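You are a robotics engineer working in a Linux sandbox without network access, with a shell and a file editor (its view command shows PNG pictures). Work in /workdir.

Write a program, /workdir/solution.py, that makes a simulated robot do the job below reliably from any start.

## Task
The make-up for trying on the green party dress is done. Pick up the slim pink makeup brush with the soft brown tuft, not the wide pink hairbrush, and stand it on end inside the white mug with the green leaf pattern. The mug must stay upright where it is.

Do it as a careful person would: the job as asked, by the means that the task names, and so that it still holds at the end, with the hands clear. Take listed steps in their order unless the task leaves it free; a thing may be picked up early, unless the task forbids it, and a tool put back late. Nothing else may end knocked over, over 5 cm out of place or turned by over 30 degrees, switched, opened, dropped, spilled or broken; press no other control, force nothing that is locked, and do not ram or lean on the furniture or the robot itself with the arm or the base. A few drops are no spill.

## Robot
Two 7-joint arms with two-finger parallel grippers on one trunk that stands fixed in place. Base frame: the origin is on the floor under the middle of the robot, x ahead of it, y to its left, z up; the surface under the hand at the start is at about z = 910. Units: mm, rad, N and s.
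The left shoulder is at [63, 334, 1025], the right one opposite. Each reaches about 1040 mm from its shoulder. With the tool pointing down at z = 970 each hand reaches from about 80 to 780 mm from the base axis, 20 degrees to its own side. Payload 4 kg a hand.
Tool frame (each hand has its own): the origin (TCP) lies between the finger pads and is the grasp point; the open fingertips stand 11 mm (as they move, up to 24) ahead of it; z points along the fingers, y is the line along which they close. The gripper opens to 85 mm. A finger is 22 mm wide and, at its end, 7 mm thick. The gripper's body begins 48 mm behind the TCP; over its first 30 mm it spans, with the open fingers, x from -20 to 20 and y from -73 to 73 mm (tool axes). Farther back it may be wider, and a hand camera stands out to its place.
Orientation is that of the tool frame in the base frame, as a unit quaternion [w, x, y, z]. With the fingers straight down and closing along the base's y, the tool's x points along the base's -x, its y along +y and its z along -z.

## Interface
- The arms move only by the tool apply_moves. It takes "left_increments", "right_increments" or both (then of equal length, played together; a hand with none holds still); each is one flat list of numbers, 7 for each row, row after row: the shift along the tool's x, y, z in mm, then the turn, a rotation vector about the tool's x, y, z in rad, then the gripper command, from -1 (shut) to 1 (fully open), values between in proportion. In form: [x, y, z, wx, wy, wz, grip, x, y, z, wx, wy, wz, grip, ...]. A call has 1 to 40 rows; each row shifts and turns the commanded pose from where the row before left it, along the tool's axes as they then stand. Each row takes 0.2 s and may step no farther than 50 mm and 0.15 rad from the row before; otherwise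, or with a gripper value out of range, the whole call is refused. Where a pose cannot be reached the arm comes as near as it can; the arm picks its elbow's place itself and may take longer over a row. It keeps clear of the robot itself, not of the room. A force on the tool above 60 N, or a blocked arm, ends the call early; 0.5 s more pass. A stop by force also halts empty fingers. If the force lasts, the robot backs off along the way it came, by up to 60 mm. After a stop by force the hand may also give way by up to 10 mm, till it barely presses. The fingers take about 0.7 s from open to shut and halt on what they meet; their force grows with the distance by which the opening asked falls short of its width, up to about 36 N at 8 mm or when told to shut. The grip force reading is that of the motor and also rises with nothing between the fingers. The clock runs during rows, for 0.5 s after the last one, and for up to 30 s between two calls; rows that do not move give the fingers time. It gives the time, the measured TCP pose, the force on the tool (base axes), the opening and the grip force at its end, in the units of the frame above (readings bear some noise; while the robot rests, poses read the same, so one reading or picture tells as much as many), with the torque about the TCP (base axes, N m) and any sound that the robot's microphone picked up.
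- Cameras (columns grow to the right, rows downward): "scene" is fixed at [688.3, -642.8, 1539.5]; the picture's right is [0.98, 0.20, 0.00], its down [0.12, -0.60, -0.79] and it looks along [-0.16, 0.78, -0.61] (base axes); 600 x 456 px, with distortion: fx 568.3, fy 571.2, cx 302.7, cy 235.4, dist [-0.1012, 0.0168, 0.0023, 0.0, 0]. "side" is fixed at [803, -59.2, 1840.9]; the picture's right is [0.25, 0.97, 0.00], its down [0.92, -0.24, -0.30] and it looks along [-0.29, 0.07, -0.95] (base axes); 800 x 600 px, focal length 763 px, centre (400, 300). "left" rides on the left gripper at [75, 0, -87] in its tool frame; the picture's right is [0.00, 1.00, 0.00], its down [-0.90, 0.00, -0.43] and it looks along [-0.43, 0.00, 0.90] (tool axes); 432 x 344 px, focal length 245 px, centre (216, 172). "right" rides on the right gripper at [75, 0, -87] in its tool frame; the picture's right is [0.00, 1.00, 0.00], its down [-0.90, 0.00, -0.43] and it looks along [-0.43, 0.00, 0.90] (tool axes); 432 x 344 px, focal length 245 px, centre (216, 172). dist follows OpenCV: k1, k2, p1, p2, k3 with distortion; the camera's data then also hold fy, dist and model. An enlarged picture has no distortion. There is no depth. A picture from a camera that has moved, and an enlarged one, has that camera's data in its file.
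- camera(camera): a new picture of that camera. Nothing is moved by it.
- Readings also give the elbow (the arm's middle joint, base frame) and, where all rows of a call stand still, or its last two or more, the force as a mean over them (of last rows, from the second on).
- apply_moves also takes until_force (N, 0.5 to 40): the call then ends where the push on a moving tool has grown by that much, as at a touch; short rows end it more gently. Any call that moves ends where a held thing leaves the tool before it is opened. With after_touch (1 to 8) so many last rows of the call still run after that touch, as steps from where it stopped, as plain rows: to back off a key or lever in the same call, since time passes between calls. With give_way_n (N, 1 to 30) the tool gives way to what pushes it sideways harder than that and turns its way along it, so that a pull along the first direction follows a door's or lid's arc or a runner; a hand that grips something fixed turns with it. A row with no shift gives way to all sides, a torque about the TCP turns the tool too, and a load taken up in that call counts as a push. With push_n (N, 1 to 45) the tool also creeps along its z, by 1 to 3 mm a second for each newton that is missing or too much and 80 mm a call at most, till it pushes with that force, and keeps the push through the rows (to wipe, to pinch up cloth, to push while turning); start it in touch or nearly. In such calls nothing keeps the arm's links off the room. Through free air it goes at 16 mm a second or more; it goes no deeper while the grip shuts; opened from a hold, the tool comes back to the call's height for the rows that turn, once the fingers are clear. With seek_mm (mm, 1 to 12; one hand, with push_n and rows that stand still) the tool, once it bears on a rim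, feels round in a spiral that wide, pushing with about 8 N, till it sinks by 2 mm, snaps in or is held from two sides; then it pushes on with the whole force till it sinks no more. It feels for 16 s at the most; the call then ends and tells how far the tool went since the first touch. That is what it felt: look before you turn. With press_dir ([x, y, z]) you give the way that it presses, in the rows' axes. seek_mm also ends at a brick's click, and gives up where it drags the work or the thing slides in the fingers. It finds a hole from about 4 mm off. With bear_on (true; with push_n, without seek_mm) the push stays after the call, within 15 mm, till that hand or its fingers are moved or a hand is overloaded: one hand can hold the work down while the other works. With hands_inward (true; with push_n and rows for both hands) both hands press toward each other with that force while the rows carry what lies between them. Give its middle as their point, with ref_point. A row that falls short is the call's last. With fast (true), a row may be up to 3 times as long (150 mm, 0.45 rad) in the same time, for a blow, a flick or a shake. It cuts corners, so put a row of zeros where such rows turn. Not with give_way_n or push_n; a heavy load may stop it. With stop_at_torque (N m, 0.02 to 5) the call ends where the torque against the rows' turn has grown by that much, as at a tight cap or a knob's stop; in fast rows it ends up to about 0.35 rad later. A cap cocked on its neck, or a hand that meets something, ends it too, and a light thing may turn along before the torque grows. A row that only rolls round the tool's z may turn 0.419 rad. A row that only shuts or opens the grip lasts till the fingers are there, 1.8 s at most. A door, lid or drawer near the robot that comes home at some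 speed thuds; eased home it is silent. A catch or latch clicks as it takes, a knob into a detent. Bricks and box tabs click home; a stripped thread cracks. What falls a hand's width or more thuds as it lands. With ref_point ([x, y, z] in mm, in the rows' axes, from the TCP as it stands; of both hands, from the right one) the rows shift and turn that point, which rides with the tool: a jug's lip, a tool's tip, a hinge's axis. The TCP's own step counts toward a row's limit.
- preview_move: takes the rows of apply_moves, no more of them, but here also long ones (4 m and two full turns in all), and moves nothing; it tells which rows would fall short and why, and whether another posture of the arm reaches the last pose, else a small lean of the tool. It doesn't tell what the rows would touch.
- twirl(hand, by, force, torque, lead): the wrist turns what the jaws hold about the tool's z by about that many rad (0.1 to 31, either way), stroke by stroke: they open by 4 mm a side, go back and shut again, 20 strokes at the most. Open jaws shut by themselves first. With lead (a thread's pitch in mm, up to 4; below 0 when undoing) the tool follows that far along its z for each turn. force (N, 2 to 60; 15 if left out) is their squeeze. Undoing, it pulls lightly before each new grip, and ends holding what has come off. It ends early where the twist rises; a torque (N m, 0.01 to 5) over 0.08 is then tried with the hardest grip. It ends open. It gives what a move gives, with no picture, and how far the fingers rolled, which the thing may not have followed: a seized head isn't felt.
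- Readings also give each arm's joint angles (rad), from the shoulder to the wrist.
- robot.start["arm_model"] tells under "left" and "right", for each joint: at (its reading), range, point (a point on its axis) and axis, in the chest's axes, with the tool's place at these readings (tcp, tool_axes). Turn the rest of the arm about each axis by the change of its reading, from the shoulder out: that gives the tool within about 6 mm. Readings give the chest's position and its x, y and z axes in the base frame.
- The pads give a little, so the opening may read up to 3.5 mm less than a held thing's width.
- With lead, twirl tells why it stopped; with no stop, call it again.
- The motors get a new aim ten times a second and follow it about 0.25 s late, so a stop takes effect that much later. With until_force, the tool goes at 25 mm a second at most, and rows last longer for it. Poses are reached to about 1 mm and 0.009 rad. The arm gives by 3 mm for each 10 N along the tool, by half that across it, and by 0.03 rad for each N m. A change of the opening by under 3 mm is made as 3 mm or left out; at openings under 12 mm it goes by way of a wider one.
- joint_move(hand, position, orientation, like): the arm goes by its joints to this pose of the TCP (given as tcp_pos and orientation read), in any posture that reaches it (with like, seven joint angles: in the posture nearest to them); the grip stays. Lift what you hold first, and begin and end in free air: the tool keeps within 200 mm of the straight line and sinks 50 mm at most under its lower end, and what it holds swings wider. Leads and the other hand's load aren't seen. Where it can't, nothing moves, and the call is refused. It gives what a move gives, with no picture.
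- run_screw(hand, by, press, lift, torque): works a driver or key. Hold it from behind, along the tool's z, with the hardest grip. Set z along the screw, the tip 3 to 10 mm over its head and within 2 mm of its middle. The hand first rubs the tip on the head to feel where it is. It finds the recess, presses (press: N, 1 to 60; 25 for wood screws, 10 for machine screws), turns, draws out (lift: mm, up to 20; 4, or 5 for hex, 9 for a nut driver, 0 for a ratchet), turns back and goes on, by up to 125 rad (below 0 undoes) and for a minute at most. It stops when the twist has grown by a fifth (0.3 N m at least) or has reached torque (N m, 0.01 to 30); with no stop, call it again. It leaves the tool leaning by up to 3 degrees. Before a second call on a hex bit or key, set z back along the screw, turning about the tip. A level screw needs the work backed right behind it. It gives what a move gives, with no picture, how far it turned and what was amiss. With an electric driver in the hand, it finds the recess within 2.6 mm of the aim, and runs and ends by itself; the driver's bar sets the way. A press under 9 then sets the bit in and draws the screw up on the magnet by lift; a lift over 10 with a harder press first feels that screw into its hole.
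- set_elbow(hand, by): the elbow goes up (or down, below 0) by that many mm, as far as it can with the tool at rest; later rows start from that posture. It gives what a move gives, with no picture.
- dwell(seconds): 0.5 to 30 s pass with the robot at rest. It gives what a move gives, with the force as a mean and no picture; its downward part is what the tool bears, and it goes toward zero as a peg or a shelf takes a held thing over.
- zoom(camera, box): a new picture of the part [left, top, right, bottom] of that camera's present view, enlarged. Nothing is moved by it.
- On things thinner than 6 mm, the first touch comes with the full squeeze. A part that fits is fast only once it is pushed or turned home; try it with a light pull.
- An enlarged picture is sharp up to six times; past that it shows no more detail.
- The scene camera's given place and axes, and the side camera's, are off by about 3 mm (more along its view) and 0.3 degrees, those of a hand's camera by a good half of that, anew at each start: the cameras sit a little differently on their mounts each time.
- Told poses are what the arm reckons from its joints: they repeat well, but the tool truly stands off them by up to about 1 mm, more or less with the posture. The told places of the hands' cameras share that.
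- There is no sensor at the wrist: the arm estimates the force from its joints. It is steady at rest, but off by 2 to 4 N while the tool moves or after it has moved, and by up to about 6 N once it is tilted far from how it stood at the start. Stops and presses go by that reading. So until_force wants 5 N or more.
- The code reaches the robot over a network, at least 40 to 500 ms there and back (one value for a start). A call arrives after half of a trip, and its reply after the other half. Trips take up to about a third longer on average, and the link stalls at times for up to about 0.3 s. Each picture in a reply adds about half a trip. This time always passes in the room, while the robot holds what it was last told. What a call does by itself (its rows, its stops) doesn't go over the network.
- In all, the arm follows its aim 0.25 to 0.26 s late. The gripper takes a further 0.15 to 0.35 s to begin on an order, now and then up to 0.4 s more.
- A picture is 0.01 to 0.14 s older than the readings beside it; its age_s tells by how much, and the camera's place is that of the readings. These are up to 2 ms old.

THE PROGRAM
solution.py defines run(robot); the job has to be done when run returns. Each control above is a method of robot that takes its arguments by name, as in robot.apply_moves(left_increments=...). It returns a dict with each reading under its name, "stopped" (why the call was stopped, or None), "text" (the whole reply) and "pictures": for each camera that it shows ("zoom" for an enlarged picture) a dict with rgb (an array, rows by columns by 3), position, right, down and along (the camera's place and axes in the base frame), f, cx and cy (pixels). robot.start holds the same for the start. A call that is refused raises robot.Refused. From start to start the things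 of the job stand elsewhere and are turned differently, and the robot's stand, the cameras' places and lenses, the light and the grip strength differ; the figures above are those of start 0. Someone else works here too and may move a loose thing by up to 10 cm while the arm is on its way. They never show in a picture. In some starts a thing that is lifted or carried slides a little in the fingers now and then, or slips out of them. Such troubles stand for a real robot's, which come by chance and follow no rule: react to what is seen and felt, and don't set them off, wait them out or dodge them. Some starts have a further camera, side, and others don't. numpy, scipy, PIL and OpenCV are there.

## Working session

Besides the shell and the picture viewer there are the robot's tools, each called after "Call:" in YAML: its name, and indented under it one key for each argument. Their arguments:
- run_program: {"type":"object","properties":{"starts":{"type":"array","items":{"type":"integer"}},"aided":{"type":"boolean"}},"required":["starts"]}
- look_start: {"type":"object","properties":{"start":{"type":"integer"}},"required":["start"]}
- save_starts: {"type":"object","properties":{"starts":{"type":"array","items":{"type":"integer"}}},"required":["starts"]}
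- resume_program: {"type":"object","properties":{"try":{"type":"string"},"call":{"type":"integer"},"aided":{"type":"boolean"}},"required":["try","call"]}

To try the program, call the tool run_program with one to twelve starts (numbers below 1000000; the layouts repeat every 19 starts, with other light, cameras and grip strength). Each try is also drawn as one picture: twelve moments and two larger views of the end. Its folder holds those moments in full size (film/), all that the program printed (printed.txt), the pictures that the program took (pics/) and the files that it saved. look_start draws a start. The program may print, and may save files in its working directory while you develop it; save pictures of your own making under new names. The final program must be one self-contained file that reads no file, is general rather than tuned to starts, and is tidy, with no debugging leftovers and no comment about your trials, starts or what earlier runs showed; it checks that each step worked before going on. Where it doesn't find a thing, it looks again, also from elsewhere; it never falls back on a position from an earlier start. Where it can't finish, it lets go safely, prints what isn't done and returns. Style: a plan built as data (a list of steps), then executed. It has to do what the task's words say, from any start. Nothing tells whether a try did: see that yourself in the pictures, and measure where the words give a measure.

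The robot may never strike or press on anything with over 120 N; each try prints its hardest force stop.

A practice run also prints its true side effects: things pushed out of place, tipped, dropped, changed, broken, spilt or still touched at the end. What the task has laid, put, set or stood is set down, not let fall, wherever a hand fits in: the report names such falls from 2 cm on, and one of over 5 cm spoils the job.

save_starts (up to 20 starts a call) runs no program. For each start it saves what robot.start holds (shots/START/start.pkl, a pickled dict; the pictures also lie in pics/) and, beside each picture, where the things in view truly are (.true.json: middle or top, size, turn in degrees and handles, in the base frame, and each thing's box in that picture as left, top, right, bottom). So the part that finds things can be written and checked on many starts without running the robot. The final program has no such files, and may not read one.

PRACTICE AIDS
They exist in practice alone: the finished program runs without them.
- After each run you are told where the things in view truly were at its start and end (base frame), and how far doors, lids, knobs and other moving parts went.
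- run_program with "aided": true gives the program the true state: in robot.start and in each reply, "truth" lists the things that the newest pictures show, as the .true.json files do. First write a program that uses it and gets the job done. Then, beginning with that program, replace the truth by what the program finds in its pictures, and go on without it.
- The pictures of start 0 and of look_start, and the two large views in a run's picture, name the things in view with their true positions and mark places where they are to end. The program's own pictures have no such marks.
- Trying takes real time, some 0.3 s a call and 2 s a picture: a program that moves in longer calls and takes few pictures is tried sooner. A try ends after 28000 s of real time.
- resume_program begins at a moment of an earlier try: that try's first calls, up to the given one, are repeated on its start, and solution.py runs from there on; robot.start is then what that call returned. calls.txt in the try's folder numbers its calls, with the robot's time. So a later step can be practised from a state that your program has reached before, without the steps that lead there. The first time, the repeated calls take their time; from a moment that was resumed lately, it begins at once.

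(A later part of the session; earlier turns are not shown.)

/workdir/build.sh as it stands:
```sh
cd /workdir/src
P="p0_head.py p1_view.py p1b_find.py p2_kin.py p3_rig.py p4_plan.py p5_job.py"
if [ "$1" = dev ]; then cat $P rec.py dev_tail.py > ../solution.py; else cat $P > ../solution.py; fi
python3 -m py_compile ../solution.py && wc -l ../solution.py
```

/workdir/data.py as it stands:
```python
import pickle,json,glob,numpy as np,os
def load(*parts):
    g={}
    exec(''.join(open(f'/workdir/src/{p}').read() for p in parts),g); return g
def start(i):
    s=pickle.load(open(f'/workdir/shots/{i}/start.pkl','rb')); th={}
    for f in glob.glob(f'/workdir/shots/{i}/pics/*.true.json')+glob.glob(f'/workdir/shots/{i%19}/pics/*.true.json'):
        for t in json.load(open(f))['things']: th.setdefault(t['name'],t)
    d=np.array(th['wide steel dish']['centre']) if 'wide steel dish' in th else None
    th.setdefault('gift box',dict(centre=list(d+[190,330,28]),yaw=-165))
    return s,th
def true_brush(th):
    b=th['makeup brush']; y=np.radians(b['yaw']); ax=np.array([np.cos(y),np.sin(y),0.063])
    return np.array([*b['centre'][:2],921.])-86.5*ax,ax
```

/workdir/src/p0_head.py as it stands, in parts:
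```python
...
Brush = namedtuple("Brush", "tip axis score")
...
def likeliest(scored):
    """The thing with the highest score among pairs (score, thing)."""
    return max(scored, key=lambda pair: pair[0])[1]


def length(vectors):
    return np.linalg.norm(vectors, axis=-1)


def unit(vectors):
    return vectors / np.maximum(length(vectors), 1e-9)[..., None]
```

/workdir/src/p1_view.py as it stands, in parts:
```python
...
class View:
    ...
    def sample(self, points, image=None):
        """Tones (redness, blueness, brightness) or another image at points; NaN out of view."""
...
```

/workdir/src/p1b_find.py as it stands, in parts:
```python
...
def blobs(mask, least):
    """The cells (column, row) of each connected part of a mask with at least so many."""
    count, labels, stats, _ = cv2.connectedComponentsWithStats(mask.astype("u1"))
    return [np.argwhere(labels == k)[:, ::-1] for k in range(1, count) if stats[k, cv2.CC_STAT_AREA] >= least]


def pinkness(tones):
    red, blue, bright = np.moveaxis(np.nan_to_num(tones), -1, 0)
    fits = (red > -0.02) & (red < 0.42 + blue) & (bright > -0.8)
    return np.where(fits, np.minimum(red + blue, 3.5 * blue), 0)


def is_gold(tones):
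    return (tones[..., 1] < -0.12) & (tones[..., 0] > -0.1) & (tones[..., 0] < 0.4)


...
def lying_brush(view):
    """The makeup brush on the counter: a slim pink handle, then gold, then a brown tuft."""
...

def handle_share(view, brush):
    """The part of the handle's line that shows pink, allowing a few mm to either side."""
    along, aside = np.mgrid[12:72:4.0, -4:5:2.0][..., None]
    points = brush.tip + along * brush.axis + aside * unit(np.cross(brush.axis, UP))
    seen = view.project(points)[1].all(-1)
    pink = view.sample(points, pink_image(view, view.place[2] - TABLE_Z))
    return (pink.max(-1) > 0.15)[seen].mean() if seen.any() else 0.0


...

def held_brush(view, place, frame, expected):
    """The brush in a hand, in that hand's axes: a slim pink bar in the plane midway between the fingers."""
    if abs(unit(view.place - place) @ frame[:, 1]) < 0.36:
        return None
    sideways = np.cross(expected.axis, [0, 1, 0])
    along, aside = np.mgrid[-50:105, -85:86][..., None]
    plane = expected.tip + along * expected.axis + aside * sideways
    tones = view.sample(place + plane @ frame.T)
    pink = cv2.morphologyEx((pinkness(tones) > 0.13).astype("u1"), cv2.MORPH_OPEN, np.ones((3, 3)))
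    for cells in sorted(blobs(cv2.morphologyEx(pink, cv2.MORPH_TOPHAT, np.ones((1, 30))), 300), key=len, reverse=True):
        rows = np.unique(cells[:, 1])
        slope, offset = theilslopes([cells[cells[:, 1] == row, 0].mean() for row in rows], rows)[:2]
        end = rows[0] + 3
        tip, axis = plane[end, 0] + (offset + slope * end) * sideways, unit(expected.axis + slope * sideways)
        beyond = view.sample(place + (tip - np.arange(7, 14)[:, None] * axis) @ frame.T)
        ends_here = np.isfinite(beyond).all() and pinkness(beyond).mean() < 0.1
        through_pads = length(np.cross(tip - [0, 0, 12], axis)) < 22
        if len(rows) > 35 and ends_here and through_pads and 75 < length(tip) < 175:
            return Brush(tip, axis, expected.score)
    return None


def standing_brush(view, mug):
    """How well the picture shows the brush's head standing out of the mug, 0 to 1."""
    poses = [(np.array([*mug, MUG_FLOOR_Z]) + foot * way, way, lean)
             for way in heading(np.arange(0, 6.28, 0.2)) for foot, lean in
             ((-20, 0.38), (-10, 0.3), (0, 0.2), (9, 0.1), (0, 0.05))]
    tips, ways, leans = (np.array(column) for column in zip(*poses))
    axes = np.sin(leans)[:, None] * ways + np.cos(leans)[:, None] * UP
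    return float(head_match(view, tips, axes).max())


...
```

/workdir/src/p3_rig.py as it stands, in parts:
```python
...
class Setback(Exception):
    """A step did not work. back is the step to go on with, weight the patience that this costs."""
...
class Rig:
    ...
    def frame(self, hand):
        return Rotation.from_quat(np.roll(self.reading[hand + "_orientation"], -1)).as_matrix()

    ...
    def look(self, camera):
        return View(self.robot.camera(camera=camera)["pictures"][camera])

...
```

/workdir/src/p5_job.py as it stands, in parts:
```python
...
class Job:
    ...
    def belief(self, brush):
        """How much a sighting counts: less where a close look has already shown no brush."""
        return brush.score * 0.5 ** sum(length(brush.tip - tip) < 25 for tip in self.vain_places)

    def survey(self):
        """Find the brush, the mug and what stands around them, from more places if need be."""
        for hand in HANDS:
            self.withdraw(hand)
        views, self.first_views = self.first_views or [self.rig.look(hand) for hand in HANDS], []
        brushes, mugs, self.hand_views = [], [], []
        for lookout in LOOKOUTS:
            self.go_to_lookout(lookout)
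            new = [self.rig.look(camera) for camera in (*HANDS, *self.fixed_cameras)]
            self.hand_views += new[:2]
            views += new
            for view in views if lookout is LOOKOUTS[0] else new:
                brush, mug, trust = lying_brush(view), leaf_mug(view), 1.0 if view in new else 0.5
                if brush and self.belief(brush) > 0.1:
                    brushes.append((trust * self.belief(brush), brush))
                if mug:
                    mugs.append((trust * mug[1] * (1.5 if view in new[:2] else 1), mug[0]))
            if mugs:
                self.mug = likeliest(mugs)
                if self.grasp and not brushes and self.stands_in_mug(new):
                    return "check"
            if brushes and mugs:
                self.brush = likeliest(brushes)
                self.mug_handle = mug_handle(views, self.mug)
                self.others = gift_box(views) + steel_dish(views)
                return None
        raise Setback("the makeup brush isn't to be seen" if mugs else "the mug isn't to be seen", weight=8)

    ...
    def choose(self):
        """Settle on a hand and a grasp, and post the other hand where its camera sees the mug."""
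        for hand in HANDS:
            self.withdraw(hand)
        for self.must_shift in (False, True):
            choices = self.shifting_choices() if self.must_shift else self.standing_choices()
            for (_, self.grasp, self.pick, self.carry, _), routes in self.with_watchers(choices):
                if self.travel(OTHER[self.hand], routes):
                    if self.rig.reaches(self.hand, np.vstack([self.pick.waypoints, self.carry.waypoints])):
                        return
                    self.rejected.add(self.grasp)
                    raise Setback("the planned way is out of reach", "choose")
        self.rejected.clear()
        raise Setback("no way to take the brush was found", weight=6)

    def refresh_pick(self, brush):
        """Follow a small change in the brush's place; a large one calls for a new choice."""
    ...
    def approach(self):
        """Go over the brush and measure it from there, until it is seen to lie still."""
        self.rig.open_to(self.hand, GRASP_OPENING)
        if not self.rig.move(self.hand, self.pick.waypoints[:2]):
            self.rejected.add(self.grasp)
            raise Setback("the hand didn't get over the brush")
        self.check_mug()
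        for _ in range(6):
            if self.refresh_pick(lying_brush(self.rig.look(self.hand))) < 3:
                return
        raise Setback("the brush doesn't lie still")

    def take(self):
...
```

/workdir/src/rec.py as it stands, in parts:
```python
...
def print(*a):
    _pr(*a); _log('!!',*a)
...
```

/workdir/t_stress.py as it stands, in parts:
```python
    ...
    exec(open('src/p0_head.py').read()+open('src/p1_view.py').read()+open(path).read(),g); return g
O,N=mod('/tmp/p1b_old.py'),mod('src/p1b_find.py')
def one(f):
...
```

```bash
cd /workdir && cat src/p4_plan.py; cat t_held.py held_data.py t_pics.py; ls runs | tail -30
```

```text
# ---------------------------------------------------------------- planning

GRASP_OPENING, HELD_OPENING, RELEASE_OPENING = 44.0, 21.0, 60.0
FERRULE_STATION = 118.0     # far enough up that the fingers stay above the rim
FINGER_GAP = 3.0            # between the fingertips and the counter at the grasp
TRAVEL_Z = TABLE_Z + 190.0
STAGE_TIP_Z = RIM_Z + 40.0
LEAN, FOOT_OFFSET = 0.11, -5.0   # so that the brush, let go, settles away from the hand

# station: mm from the tip; side: 1 with the camera toward the tip; slant: fingers toward the tip
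Grasp = namedtuple("Grasp", "hand station side slant")
Route = namedtuple("Route", "cost waypoints poses postures")
Choice = namedtuple("Choice", "cost grasp pick carry held")

STANDING_GRASPS = [Grasp(hand, FERRULE_STATION, side, slant)
                   for hand, side, slant in product(HANDS, (1, -1), (0.5, 0.33, 0.15, 0.0))]
MOVING_GRASPS = [Grasp(*choice) for choice in
                 product(HANDS, (FERRULE_STATION, 82.0, 62.0, 42.0), (1, -1), (-0.45, -0.2, 0.0, 0.3))]

# Poses of the left hand; the right hand's are their mirror images.
LOOKOUTS = ((400, 190, 1230, np.pi, -0.35), (330, 170, 1200, np.pi, 0.05), (560, 170, 1180, np.pi, -0.4),
            (400, 400, 1200, np.pi + 0.7, -0.25), (500, 160, 1150, np.pi, 0.0))
PARKING = [(x, y, 1200, yaw, 0.0) for x, y in ((400, 520), (280, 700)) for yaw in np.arange(0, 6.28, np.pi / 4)]


def mirrored(poses, hand):
    return np.array(poses, float) * ([1, 1, 1, 1, 1] if hand == "left" else [1, -1, 1, -1, 1])


def shortfall(value, wanted):
    return np.maximum(1 - value / wanted, 0)


def at_least(poses, z):
    return np.concatenate([poses[..., :2], np.maximum(poses[..., 2:3], z), poses[..., 3:]], -1)


def with_windings(poses, now):
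    """Each pose three times: turned to from the present yaw the short way and both long ways."""
    poses = np.repeat(np.atleast_2d(poses), 3, axis=0)
    poses[:, 3] = now[3] + wrap(poses[:, 3] - now[3]) + np.resize([0, 2 * np.pi, -2 * np.pi], len(poses))
    return poses


def grasp_pose(brush, grasp):
    """The hand's pose with the pads at the grasp's station and the fingertips just off the counter."""
    toward_camera = -grasp.side * brush.axis
    pose = np.array([0, 0, 0, np.arctan2(toward_camera[1], toward_camera[0]), grasp.side * grasp.slant])
    point, cos = brush.tip + grasp.station * brush.axis, np.cos(grasp.slant)
    z = TABLE_Z + FINGER_GAP + FINGER_REACH * cos + FINGER_HALF_WIDTH * abs(np.sin(grasp.slant))
    pose[:3] = point - tool_frame(pose)[:, 2] * (z - point[2]) / cos
    return pose


def in_hand(brush, pose):
    """The brush in the axes of a hand that shuts on it at this pose."""
    frame, flat = tool_frame(pose), np.array([1.0, 0.0, 1.0])
    return Brush((brush.tip - pose[:3]) @ frame * flat, unit(brush.axis @ frame * flat), brush.score)


def holding_pose(held, tip, yaw, lean):
    """The hand's pose that puts the held brush's tip there, leaning so far toward the heading yaw."""
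    pose = np.array([0, 0, 0, yaw, np.arctan2(held.axis[0], -held.axis[2]) - lean])
    pose[:3] = tip - tool_frame(pose) @ held.tip
    return pose


def upright_pose(held, mug, yaw, tip_z):
    away = np.sign(held.axis[0])
    return holding_pose(held, np.array([*mug, tip_z]) + away * FOOT_OFFSET * heading(yaw), yaw, away * LEAN)


def standing_goals(held, mug, yaws):
    """For each heading: the poses over the mug, down in it, and drawn back."""
    goals = []
    for yaw in yaws:
        down = upright_pose(held, mug, yaw, MUG_FLOOR_Z)
        goals.append([upright_pose(held, mug, yaw, STAGE_TIP_Z), down, drawn_back(down)])
    return np.array(goals)


def drawn_back(poses, distance=110):
    return np.concatenate([poses[..., :3] - distance * tool_frame(poses)[..., 2], poses[..., 3:]], -1)


def laying_goals(held, spots, now):
    """For each place of the brush: the poses over it, down on the counter, and raised again."""
    goals, side = [], np.sign(held.axis[0])
    for spot in spots:
        yaw = now[3] + wrap(np.arctan2(side * spot.axis[1], side * spot.axis[0]) - now[3])
        down = holding_pose(held, spot.tip, yaw, side * np.arccos(spot.axis[2]))
        goals.append([down + [0, 0, 60, 0, 0], down, down + [0, 0, 90, 0, 0]])
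    return np.array(goals)


def ranked(usable, costs, *parts):
    return [Route(costs[k], *(part[k] for part in parts)) for k in np.argsort(costs) if usable[k]]


def joint_travel(joints, postures):
    return np.abs(np.diff(postures, axis=1, prepend=np.broadcast_to(joints, postures[:, :1].shape))).sum((1, 2))


def pick_routes(rig, grasp, brush, things):
    """Ways from the present pose: up, over the brush, close above it, and down around it."""
    now, joints = rig.pose(grasp.hand), rig.joints(grasp.hand)
    down = with_windings(grasp_pose(brush, grasp), now)
    over = np.vstack([at_least(down, TRAVEL_Z) * [1, 1, 1, 1, 0.3], drawn_back(down, 160)])
    down = np.vstack([down, down])
    raised = np.broadcast_to(at_least(now, TRAVEL_Z), down.shape)
    waypoints = np.stack([np.broadcast_to(now, down.shape), raised, over, down + [0, 0, 33, 0, 0], down], 1)
    paths = between(waypoints, (1, 12, 5, 2))
    gap = gap_to_things(carried(hand_balls(GRASP_OPENING), paths), things).min(-1)
    if gap.max() < 5:
        return []
    postures, room = rig.arms[grasp.hand].follow(joints, paths)
    costs = (1.5 * shortfall(room, 0.45) + 2.5 * shortfall(gap, 35) + 0.03 * joint_travel(joints, postures)
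             + 0.8 * np.abs(over[:, 4]))
    return ranked((room > 0.06) & (gap >= 5), costs, waypoints[:, 1:], paths, postures)


def loaded_arm(arm, held, poses, postures):
    """Balls that fill the arm and the brush in its hand."""
    return np.concatenate([arm.balls(postures), carried(brush_balls(held), poses)], -2)


def carry_routes(arm, joints, now, held, goals, things, other_arm=None):
    """Ways with the brush in hand: up to one of a few heights, then through a goal's three poses."""
    lifted = np.repeat([at_least(now, TABLE_Z + height) for height in (100, 150, 210, 270)], len(goals), axis=0)
    goals = np.tile(goals, (4, 1, 1))
    waypoints = np.concatenate([np.broadcast_to(now, lifted.shape)[:, None], lifted[:, None], goals], 1)
    paths = between(waypoints, (2, 12, 3, 2))
    hand = hand_balls(HELD_OPENING)
    moving = carried(np.vstack([hand, brush_balls(held)]), paths[:, 1:14])
    gap = np.minimum(gap_to_things(moving, things), (moving[..., 2] - moving[..., 3]).min(-1) - TABLE_Z).min(-1)
    behind_fingers = carried(hand[hand[:, 2] < -40], paths[:, 14:])
    gap = np.minimum(gap, gap_to_things(behind_fingers, things).min(-1))
    postures, room = arm.follow(joints, paths)
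    usable = (room > 0.06) & (gap > 12)
    if other_arm is not None:
        usable &= gap_to_balls(loaded_arm(arm, held, paths, postures), other_arm).min(-1) > 10
    costs = (1.5 * shortfall(room, 0.45) + 2 * shortfall(gap, 35) + 0.1 * joint_travel(joints, postures)
             + 0.003 * (lifted[:, 2] - TABLE_Z) + 0.4 * shortfall(np.abs(postures[:, 13:17, 5]).min(-1), 0.25))
    by_height = np.where(usable, costs, np.inf).reshape(4, -1)
    return ranked(usable & (by_height == by_height.min(0)).ravel(), costs, waypoints[:, 1:], paths, postures)


def free_routes(rig, hand, goals, things, goal_costs=0.0, keep_off=None):
    """Ways of an empty hand to any of these poses; it ends well clear of the balls keep_off."""
    now, joints, arm = rig.pose(hand), rig.joints(hand), rig.arms[hand]
    goals = with_windings(goals, now)
    costs = np.repeat(np.broadcast_to(goal_costs, len(goals) // 3), 3)
    wrist_allows = np.abs(joints[6] - (arm.axes[6] @ arm.tool[:, 2]) * (goals[:, 3] - now[3])) < 4.2
    goals, costs = goals[wrist_allows], costs[wrist_allows]
    waypoints = np.stack(np.broadcast_arrays(now, at_least(now, TRAVEL_Z), goals), 1)
    paths = between(waypoints, (1, 11))
    postures, room = arm.follow(joints, paths)
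    gap = gap_to_things(carried(hand_balls(85.0), paths), things).min(-1)
    other_arm = rig.balls(OTHER[hand])
    passing = gap_to_balls(arm.balls(postures[:, 1:]), other_arm).min(-1)
    usable = (room > 0.02) & (gap > 20) & (passing > min(0, gap_to_balls(rig.balls(hand), other_arm) - 5))
    ends = np.minimum(postures[:, -1] - arm.low, arm.high - postures[:, -1]).min(-1)
    costs = costs + shortfall(ends, 0.4) + shortfall(room, 0.2) + 0.08 * joint_travel(joints, postures)
    if keep_off is not None:
        apart = np.zeros(len(goals))
        apart[usable] = gap_to_balls(arm.balls(postures[usable, -1]), keep_off)
        usable &= apart > 25
        costs += 2 * shortfall(apart, 110)
    return ranked(usable, costs, waypoints[:, 1:], paths, postures)


def watching_poses(hand, mug, holder_yaw):
    """Poses whose camera sees the mug across the plane in which the brush is held, and their costs.

    The dearest ones only keep the hand out of the way.
    """
    bearing, dip, distance, turn = np.array(list(product(
        np.arange(0, 6.28, np.pi / 9), (0.65, 0.85, 1.05), (290, 400), (0, 0.7, -0.7, 2.4, -2.4, np.pi)))).T
    across = np.cos(dip) * np.abs(np.sin(bearing - holder_yaw))
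    sight = np.cos(dip)[:, None] * heading(bearing) - np.outer(np.sin(dip), UP)
    camera = np.array([*mug, RIM_Z + 35]) - distance[:, None] * sight
    tilt = np.arctan2(np.cos(dip) * np.cos(turn), np.sin(dip)) + CAMERA_PITCH - 0.15
    poses = np.column_stack([camera, bearing + turn, tilt])
    poses[:, :3] -= tool_frame(poses) @ CAMERA_AT
    costs = 3 * shortfall(across, 0.65) + distance / 600 + 0.3 * np.abs(np.sin(turn))
    useful = across > 0.38
    return np.vstack([poses[useful], mirrored(PARKING, hand)]), np.append(costs[useful], [5.0] * len(PARKING))


def free_spots(views, brush, things):
    """Places for the brush on bare counter with room for the hand, those near its last place first."""
    spots, own, is_bare = [], np.arctan2(brush.axis[1], brush.axis[0]), bare_counter(views, brush)
    along, aside, _ = level_grid(((-15, BRUSH_END + 10), (-35, 35)), 7.0, 0).reshape(-1, 3).T
    for x, y, turn in product(range(320, 661, 34), range(-300, 421, 40), (0, 0.6, -0.6, 1.2, -1.2, 1.8, -1.8)):
        ahead, ferrule = heading(np.array(own + turn)), np.array([x, y, LYING_TIP_Z])
        spot = Brush(ferrule - FERRULE_STATION * ahead, unit(ahead + LYING_SLOPE * UP), 1.0)
        room = gap_to_things(brush_balls(spot), things)
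        if room > 45 and is_bare(spot.tip + np.outer(along, ahead) + np.outer(aside, np.cross(UP, ahead))):
            way = length(ferrule[:2] - (brush.tip + FERRULE_STATION * brush.axis)[:2])
            spots.append((way / 300 + abs(x - 480) / 200 + 0.2 * abs(turn) + 3 * shortfall(room, 130), spot))
    return [spot for _, spot in sorted(spots, key=lambda pair: pair[0])]


from held_data import *
import sys
for name,v,place,frame,nom,tz in cases(*sys.argv[1:]):
    h=held_brush(v,place,frame,nom)
    ac=abs(unit(v.place-place)@frame[:,1])
    if h is None: print(name,'None across %.2f'%ac); continue
    d=h.tip-nom.tip
    print(name,'across %.2f'%ac,'along %.1f side %.1f turn %.1f'%(d@nom.axis,d@np.cross(nom.axis,[0,1,0]),np.degrees(np.cross(nom.axis,h.axis)[1])),'z err %.1f'%((place+frame@h.tip)[2]-tz))
from data import *
import re
g=load('p0_head.py','p1_view.py','p1b_find.py','p2_kin.py');globals().update(g)
def cases(pattern='runs/0*'):
    for d in sorted(glob.glob(pattern)):
        if not os.path.exists(d+'/dev.txt'): continue
        step='';nom=None;hand=None;n=0;spans=[]
        for l in open(d+'/dev.txt'):
            if l.startswith('=='): step=l[3:].strip(); first=n
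            m=re.match(r'   #(\d+) t',l)
            if m: n=int(m[1])
            m=re.search(r"Grasp\(hand='(\w+)'",l)
            if m: hand=m[1]
            m=re.search(r'held \[(.*?)\] (\S+)',l)
            if m and step=='take':
                a=np.radians(float(m[2])); nom=Brush(np.array(m[1].split(),float),np.array([np.sin(a),0,-np.cos(a)]),1)
            if step=='aim' and l.startswith('   ->'): spans.append((first,n+9,hand,nom))
        for a,b,hand,nom in spans:
            for f in sorted(glob.glob(d+'/*_zoom.pkl')):
                k=int(os.path.basename(f)[:3])
                if a<k<b:
                    r=pickle.load(open(f,'rb')); rd=r['reading']
                    if rd[hand+'_gripper_width']>30 or rd[hand+'_tcp_pos'][2]<1110: continue
                    p=pickle.load(open(f'{d}/{k-1:03d}_camera.pkl','rb')); cam=r['args']['camera']
                    v=View(r['pictures']['zoom'],View(p['pictures'][cam]).counter)
                    tz=[t['foot_top_z'][0] for t in (r['truth'] or []) if t['name']=='makeup brush']
                    yield f'{d[5:]}/{k} {cam}',v,np.array(rd[hand+'_tcp_pos']),Rotation.from_quat(np.roll(rd[hand+'_orientation'],-1)).as_matrix(),nom,(tz or [np.nan])[0]
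if __name__=='__main__':
    tiles=[]
    for name,v,place,frame,nom,tz in cases():
        s,t=np.mgrid[-25:125:1.,-25:26:1.][...,None]
        pts=place+(nom.tip+s*nom.axis+t*np.cross(nom.axis,[0,1,0]))@frame.T
        T=v.sample(pts); im=np.nan_to_num(v.sample(pts,v.rgb)).astype('u1')[::-1]
        P=pinkness(T); k=np.argmax(P[45:100].mean(0)); c=T[40:105,k]
        print(name,'off',k-25,'across %.2f'%abs(unit(v.place-place)@frame[:,1]),np.nanpercentile(c,[10,90],axis=0).T.round(2).tolist())
        tiles.append(np.vstack([im,np.repeat(np.clip(P*500,0,255).astype('u1')[::-1,:,None],3,2)]))
    cv2.imwrite('v.png',cv2.resize(np.hstack(tiles[:36])[...,::-1],None,fx=1,fy=1.5))
from data import *
import sys
globals().update(load('p0_head.py','p1_view.py','p1b_find.py'))
def pic(f):
    p=json.load(open(f[:-4]+'.json')); p['rgb']=cv2.imread(f)[...,::-1].copy(); return p
if __name__=='__main__':
    ims=[]
    for n in sys.argv[2:]:
        f=glob.glob(f'{sys.argv[1]}/pics/{int(n):03d}_*.png')[0]; v=View(pic(f)); b=lying_brush(v)
        print(n,v.counter.round(2),b and ((b.tip+118*b.axis).round(1),round(np.degrees(np.arctan2(b.axis[1],b.axis[0])),1),round(b.score,2)),[(round(length(a-c)),a.round()[:2],c.round()[:2]) for a,c in pink_bars(v,918*UP,UP)])
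        ims.append(cv2.resize(v.rgb[...,::-1],(432,344))); ims.append(cv2.resize(np.dstack([np.clip(pinkness(v.tones)*600,0,255).astype('u1')]*3),(432,344)))
    cv2.imwrite('v.png',np.vstack([np.hstack(ims[0:8:2]),np.hstack(ims[1:8:2])]))
012_start28
012_start35
012_start41
012_start44
012_start49
012_start50
013_start100
013_start101
013_start102
013_start103
013_start104
013_start105
013_start106
013_start107
013_start108
013_start109
013_start110
013_start111
014_start112
014_start113
014_start114
014_start115
014_start116
014_start117
014_start118
014_start133
014_start138
014_start152
014_start157
014_start171
```

```bash
cd /workdir && cat runs/014_start133/printed.txt; ls runs/014_start133 runs/014_start133/pics | head -120; sed -n 1,200p runs/014_start133/calls.txt | cut -c1-140 | tail -50
```

```text
approach: the brush doesn't lie still
approach: the brush doesn't lie still
Done: the makeup brush stands in the leaf mug.
runs/014_start133:
calls.txt
film
film.png
pics
printed.txt
solution.py

runs/014_start133/pics:
000_left.json
000_left.png
000_right.json
000_right.png
000_scene.json
000_scene.png
000_side.json
000_side.png
006_left.json
006_left.png
007_right.json
007_right.png
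008_scene.json
008_scene.png
009_side.json
009_side.png
017_right.json
017_right.png
018_left.json
018_left.png
019_left.json
019_left.png
020_left.json
020_left.png
021_left.json
021_left.png
022_left.json
022_left.png
023_left.json
023_left.png
028_left.json
028_left.png
029_right.json
029_right.png
035_left.json
035_left.png
036_right.json
036_right.png
037_scene.json
037_scene.png
038_side.json
038_side.png
046_right.json
046_right.png
047_left.json
047_left.png
048_left.json
048_left.png
049_left.json
049_left.png
050_left.json
050_left.png
051_left.json
051_left.png
052_left.json
052_left.png
055_right.json
055_right.png
056_left.json
056_left.png
059_left.json
059_left.png
072_left.json
072_left.png
073_right.json
073_right.png
079_left.json
079_left.png
080_right.json
080_right.png
081_scene.json
081_scene.png
082_side.json
082_side.png
090_right.json
090_right.png
091_left.json
091_left.png
092_left.json
092_left.png
093_left.json
093_left.png
094_left.json
094_left.png
095_left.json
095_left.png
096_left.json
096_left.png
098_left.json
098_left.png
099_right.json
099_right.png
105_left.json
105_left.png
106_right.json
106_right.png
107_scene.json
107_scene.png
108_side.json
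108_side.png
115_right.json
115_right.png
116_left.json
116_left.png
117_left.json
117_left.png
118_left.json
118_left.png
121_right.json
121_right.png
122_left.json
90 136.5 s camera
91 140.5 s preview_move
92 142.2 s apply_moves
93 142.5 s preview_move
94 144.6 s apply_moves
95 150.2 s apply_moves
96 150.5 s camera
97 151.1 s camera
98 151.6 s camera
99 152.1 s camera
100 154.4 s apply_moves
101 154.8 s camera
102 155.3 s camera
103 156.5 s apply_moves
104 158.8 s apply_moves
105 159.1 s camera
106 161.3 s apply_moves
107 162.8 s apply_moves
108 163.1 s camera
109 163.7 s preview_move
110 169.1 s apply_moves
111 169.5 s camera
112 170.0 s camera
113 170.5 s zoom
114 171.1 s camera
115 171.6 s zoom
116 172.1 s camera
117 172.6 s zoom
118 173.4 s preview_move
119 175.4 s apply_moves
120 175.7 s camera
121 176.4 s camera
122 176.9 s zoom
123 178.5 s apply_moves
124 178.8 s camera
125 179.3 s camera
126 179.8 s zoom
127 185.1 s apply_moves
128 187.3 s apply_moves
129 188.6 s apply_moves
130 188.9 s camera
131 189.4 s camera
132 190.0 s camera
133 191.2 s apply_moves
134 193.7 s apply_moves
135 196.1 s apply_moves
136 197.4 s apply_moves
137 199.2 s dwell
138 199.5 s camera
139 200.1 s zoom
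```

View /workdir/runs/014_start133/pics/134_zoom.png

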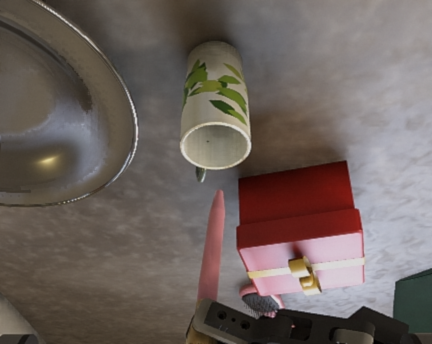

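```bash
cd /workdir && (time python3 t_held.py > held_old.txt) 2>&1 | tail -3; wc -l held_old.txt; grep -c None held_old.txt
python3 - <<'E'
import re
p='src/p1b_find.py'; s=open(p).read()
old=s[s.index('def held_brush'):s.index('def standing_brush')]
new='''def held_brush(view, place, frame, expected):
    """The brush in a hand, in that hand's axes: a slim pink bar in the plane midway between the fingers."""
    if abs(unit(view.place - place) @ frame[:, 1]) < 0.36:
        return None
    sideways = np.cross(expected.axis, [0, 1, 0])
    along, aside = np.mgrid[-50:105, -85:86][..., None]
    plane = expected.tip + along * expected.axis + aside * sideways
    tones = view.sample(place + plane @ frame.T)
    for is_handle in (is_pink_or_salmon, is_pink):
        handle = cv2.morphologyEx(is_handle(tones).astype("u1"), cv2.MORPH_OPEN, np.ones((3, 3)))
        slim = cv2.morphologyEx(handle, cv2.MORPH_TOPHAT, np.ones((1, 30)))
        for cells in sorted(blobs(slim, 300), key=len, reverse=True):
            rows = np.unique(cells[:, 1])
            slope, offset = theilslopes([cells[cells[:, 1] == row, 0].mean() for row in rows], rows)[:2]
            end = rows[0] + 3
            tip, axis = plane[end, 0] + (offset + slope * end) * sideways, unit(expected.axis + slope * sideways)
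            beyond = view.sample(place + (tip - np.arange(7, 14)[:, None] * axis) @ frame.T)
            ends_here = np.isfinite(beyond).all() and is_handle(beyond).mean() < 0.4
            through_pads = length(np.cross(tip - [0, 0, 12], axis)) < 22
            if len(rows) > 35 and ends_here and through_pads and 75 < length(tip) < 175:
                return Brush(tip, axis, expected.score)
    return None


'''
s=s.replace(old,new)
s=s.replace('''def is_gold(tones):''','''def is_pink(tones):
    return pinkness(tones) > 0.13


def is_pink_or_salmon(tones):
    red, blue, bright = np.moveaxis(tones, -1, 0)
    return is_pink(tones) | ((red > 0.22) & (red < 0.55) & (blue > -0.06) & (bright > -0.8))


def is_gold(tones):''')
open(p,'w').write(s)
E
python3 t_held.py > held_new.txt; grep -c None held_new.txt
python3 - <<'E'
import re
def rd(f):
    o={}
    for l in open(f):
        k=' '.join(l.split()[:2]); m=re.search(r'along (\S+) side (\S+) turn (\S+) z err (\S+)',l)
        o[k]=tuple(map(float,m.groups())) if m else None
    return o
a,b=rd('/workdir/held_old.txt'),rd('/workdir/held_new.txt')
for k in a:
    if (a[k] is None)!=(b[k] is None) or (a[k] and max(abs(x-y) for x,y in zip(a[k][:3],b[k][:3]))>1.2): print(k,a[k],b[k])
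E
```

```text
real	0m1.697s
user	0m1.485s
sys	0m0.177s
78 held_old.txt
7
7
008_start11/32 right (1.0, -0.0, 0.0, 0.8) (-1.0, -0.3, -0.4, -1.2)
009_start10/171 scene (4.0, -10.1, -2.3, 5.7) (-3.0, -6.2, -2.6, -1.7)
```

```bash
cd /workdir && python3 - <<'E'
p='src/p5_job.py'; s=open(p).read()
def rep(a,b):
    global s
    assert s.count(a)==1,a
    s=s.replace(a,b)
rep('''        """Go over the brush and measure it from there, until it is seen to lie still."""''',
    '''        """Go over the brush and measure it from there, again if it isn't where it was thought to be."""''')
rep('''        for _ in range(6):
            if self.refresh_pick(lying_brush(self.rig.look(self.hand))) < 3:
                return
        raise Setback("the brush doesn't lie still")
''','''        for _ in range(3):
            if self.refresh_pick(lying_brush(self.rig.look(self.hand))) < 4:
                break
''')
rep('''        self.rejected.clear()
        raise Setback("no way to take the brush was found", weight=6)''','''        self.rejected.clear()
        self.vain_places.append(self.brush.tip)
        raise Setback("no way to take the brush was found", weight=6)''')
rep('''        """How much a sighting counts: less where a close look has already shown no brush."""''',
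    '''        """How much a sighting counts: less where one has already come to nothing."""''')
rep('''                self.brush = likeliest(brushes)
''','''                self.brush = likeliest(with_agreement(brushes))
''')
open(p,'w').write(s)
p='src/p1b_find.py'; s=open(p).read()
rep('''def handle_share(view, brush):''','''def with_agreement(sightings):
    """Pairs (score, brush), each score raised by those of the sightings at the same place."""
    return [(score + 0.3 * sum(more for more, other in sightings if length(other.tip - brush.tip) < 25), brush)
            for score, brush in sightings]


def handle_share(view, brush):''')
open(p,'w').write(s)
E
cat src/dev_tail.py src/rec.py; sh build.sh dev
```

```text
_run=run
def _wrap(name,f):
    def g(job):
        t=_tm.process_time(); _log('==',name); R=job.rig.robot
        try: return f(job)
        finally:
            T=R.truth; o=f'   -> cpu {_tm.process_time()-t:.1f}'
            if name in('survey','approach','take') and job.brush is not None:
                o+=f' ferrule {(job.brush.tip+116*job.brush.axis).round(1)} yaw {np.degrees(np.arctan2(job.brush.axis[1],job.brush.axis[0])):.1f}'
                if 'makeup brush' in T:
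                    b=T['makeup brush']; h=heading(np.radians(b['yaw'])); e=job.brush.tip+86.5*job.brush.axis-b['centre']; o+=f" err along {e@h:.1f} side {e@np.cross(UP,h):.1f} true yaw {b['yaw']}"
            if name in('survey','aim') and job.mug is not None:
                o+=f' mug {job.mug.round(1)}'
                if 'leaf mug' in T: o+=f" err {(job.mug-T['leaf mug']['top'][:2]).round(1)}"
            if name=='survey': o+=f" handle {job.mug_handle and round(np.degrees(job.mug_handle))} others {[(p.centre.tolist(),round(np.degrees(p.yaw)),p.rounding) for p in job.others]}"
            if name=='choose' and job.grasp: o+=f' {job.grasp} shift={job.must_shift} costs {job.pick.cost:.2f} {job.carry.cost:.2f} lift {job.carry.waypoints[0][2]:.0f} stage {job.carry.waypoints[1].round(2)}'
            if name in('take','aim','lower') and job.held: o+=f' held {job.held.tip.round(1)} {np.degrees(np.arctan2(job.held.axis[0],-job.held.axis[2])):.1f} tip {job.tip().round(1)}'
            _log(o)
    return g
PLAN=[(n,_wrap(n,f)) for n,f in PLAN]
def run(robot):
    _run(_Rec(robot))
import pickle as _pk, time as _tm
_pr=print
def _log(*a):
    with open('dev.txt','a') as f: _pr(*a,file=f)
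def print(*a):
    _pr(*a); _log('!!',*a)
class _Rec:
    def __init__(s,robot):
        s._r=robot; s.start=robot.start; s.Refused=robot.Refused; s.n=0; s.truth={}; s.last=dict(robot.start); s.note('start',robot.start,{})
    def note(s,name,r,k):
        for t in r.get('truth',[]): s.truth[t['name']]=t
        if 'left_tcp_pos' in r: s.last=r
        if r.get('pictures'):
            _pk.dump(dict(pictures=r['pictures'],truth=r.get('truth'),args=k,reading={a:b for a,b in s.last.items() if a not in('pictures','truth','text')}),open(f'{s.n:03d}_{name}.pkl','wb'))
        if name=='apply_moves':
            h='left' if 'left_increments' in k else 'right'
            extra=[l for l in r['text'].split('\n') if not l.startswith(("left joints","right joints","stopped in",'left_','right_','time_s','chest'))]
            b=[(t['centre'],t['yaw'],t['tilt'],t['foot_top_z']) for t in r.get('truth',[]) if t['name']=='makeup brush']
            _log(f"   #{s.n} t={r['time_s']} {h} n={len(k[h+'_increments'])//7} {r[h+'_tcp_pos']} w={r[h+'_gripper_width']} F={r[h+'_contact_force']} q={np.round(r[h+'_joint angles'],2).tolist()} stop={r['stopped']} {extra} {b or ''}")
        if name=='joint_move': _log(f"   #{s.n} t={r['time_s']} joint {k['hand']} {r[k['hand']+'_tcp_pos']} q={np.round(r[k['hand']+'_joint angles'],2).tolist()} stop={r['stopped']}")
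        if name=='preview_move' and 'fall short' in r['text']: _log(f'   #{s.n} preview',r['text'][:200])
        s.n+=1
    def __getattr__(s,name):
        def f(**k):
            try: r=getattr(s._r,name)(**k)
            except s.Refused as e: _log('   refused',name,str(e)[:200]); raise
            s.note(name,r,k); return r
        return f
1344 ../solution.py
```

Call:
run_program:
  starts: [133]

```text
start 133: the program ran to its end; ended at 122 s after 78 calls; force stops 0; side effects: none; picture: runs/015_start133/film.png
truly, at the start (base frame, mm): makeup brush middle [774.0, 104.0, 926.0], turned -24.0 degrees; leaf mug top [582.0, -147.0, 916.0], turned -15.0 degrees; delivery note middle [470.0, 220.0, 911.0], its own corners [[411.0, 279.0, 910.0], [392.0, 191.0, 910.0], [529.0, 161.0, 910.0], [548.0, 249.0, 910.0]], 100% lying open; leaf-pattern mug middle [599.0, -152.0, 960.0], turned -15.0 degrees; wide steel dish middle [610.0, -370.0, 930.0], turned 180.0 degrees; gift box lid middle [800.0, -40.0, 1007.0], turned -165.0 degrees; gift box middle [800.0, -40.0, 958.0], turned -165.0 degrees
truly, at the end (base frame, mm): makeup brush middle [578.0, -154.0, 1000.0], turned -107.0 degrees; leaf mug top [582.0, -147.0, 916.0], turned -15.0 degrees; leaf-pattern mug middle [599.0, -152.0, 960.0], turned -15.0 degrees; gift box lid middle [800.0, -40.0, 1007.0], turned -165.0 degrees; gift box middle [800.0, -40.0, 958.0], turned -165.0 degrees; delivery note middle [470.0, 220.0, 911.0], its own corners [[411.0, 279.0, 910.0], [392.0, 191.0, 910.0], [529.0, 161.0, 910.0], [548.0, 249.0, 910.0]], 100% lying open; wide steel dish middle [610.0, -370.0, 930.0], turned 180.0 degrees
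Done: the makeup brush stands in the leaf mug.
```

```bash
cd /workdir && cut -c1-220 runs/015_start133/dev.txt | grep -v '^   #'; python3 t_held.py 'runs/015*'
```

```text
== survey
   -> cpu 0.7 ferrule [802.6  99.3 922.9] yaw -24.1 mug [ 581.  -146.1] handle None others [([794.0, -38.0], 15, 3.0), ([794.0, -38.0], 0, 48.0), ([608.0, -372.0], 0, 150.0)]
== choose
   -> cpu 3.0 Grasp(hand='left', station=82.0, side=-1, slant=-0.45) shift=True costs 1.33 1.52 lift 1060 stage [ 5.9423e+02  2.2522e+02  9.9938e+02 -1.6200e+00  4.5000e-01]
== approach
   -> cpu 0.1 ferrule [800.2  93.5 922.9] yaw -23.7
== take
   -> cpu 0.1 ferrule [800.1  93.2 922.9] yaw -23.8 held [-75.8   0.   -9.8] 111.8 tip [694.5 140.5 915.8]
== lift
   -> cpu 0.0
== lay down
   -> cpu 0.4
== survey
   -> cpu 0.5 ferrule [553.9 299.3 922.9] yaw -24.5 mug [ 581.4 -145.9] handle None others [([794.0, -38.0], 15, 3.0), ([794.0, -38.0], 0, 48.0), ([608.0, -372.0], 0, 150.0)]
== choose
   -> cpu 3.0 Grasp(hand='left', station=118.0, side=-1, slant=0.15) shift=False costs 0.69 1.63 lift 1010 stage [ 583.04 -139.36 1172.29   -1.82    1.24]
== approach
   -> cpu 0.1 ferrule [557.5 299.  922.9] yaw -24.0
== take
   -> cpu 0.1 ferrule [558.1 300.4 922.9] yaw -23.7 held [-115.3    0.    39.6] 77.9 tip [452.  346.9 915.8]
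== lift
   -> cpu 0.0
== carry
   -> cpu 0.1
== aim
   -> cpu 0.1 mug [ 582.1 -146.3] held [-111.5    0.    38.3] 77.9 tip [ 583.6 -142.5 1034.7]
== lower
   -> cpu 0.1 held [-111.5    0.    38.3] 77.9 tip [ 582.8 -140.8  921.3]
== release
   -> cpu 0.0
== check
   -> cpu 0.0
!! Done: the makeup brush stands in the leaf mug.
015_start133/62 right across 0.91 along 1.0 side -1.5 turn 0.0 z err nan
015_start133/66 right across 0.89 along 3.0 side -0.9 turn -0.5 z err nan
```

View /workdir/runs/015_start133/film.png

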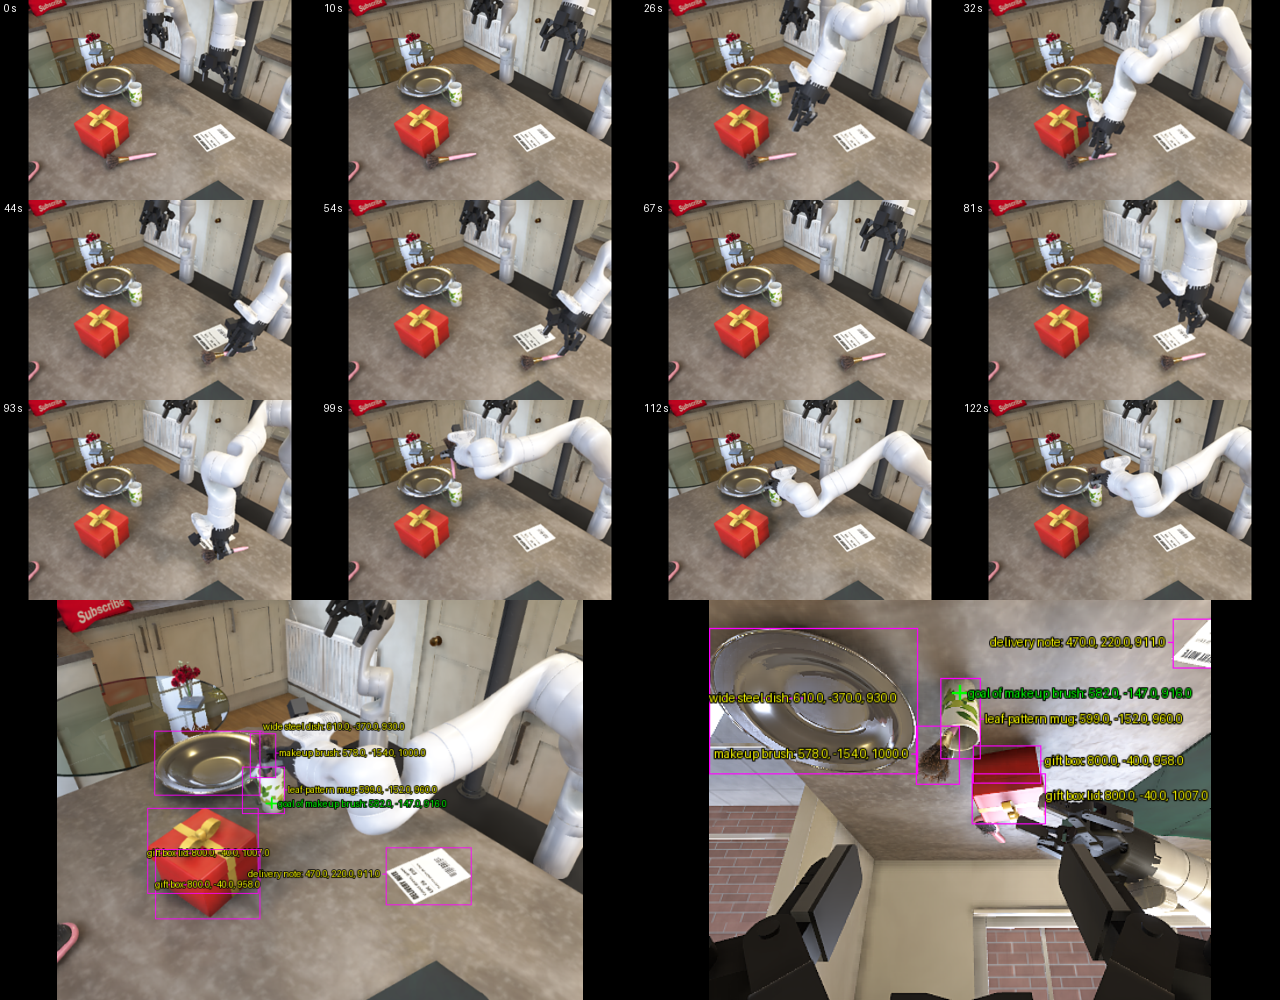

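```bash
cd /workdir && sh build.sh && awk 'length>120' solution.py | wc -l; python3 -m pyflakes solution.py 2>&1 | head; grep -n -i -E 'open\(|pickle|truth|start [0-9]|trial|debug' solution.py; python3 -c "print([(s,s%19) for s in range(200,224)])"
```

```text
1293 ../solution.py
0
python3.13: No module named pyflakes
[(200, 10), (201, 11), (202, 12), (203, 13), (204, 14), (205, 15), (206, 16), (207, 17), (208, 18), (209, 0), (210, 1), (211, 2), (212, 3), (213, 4), (214, 5), (215, 6), (216, 7), (217, 8), (218, 9), (219, 10), (220, 11), (221, 12), (222, 13), (223, 14)]
```

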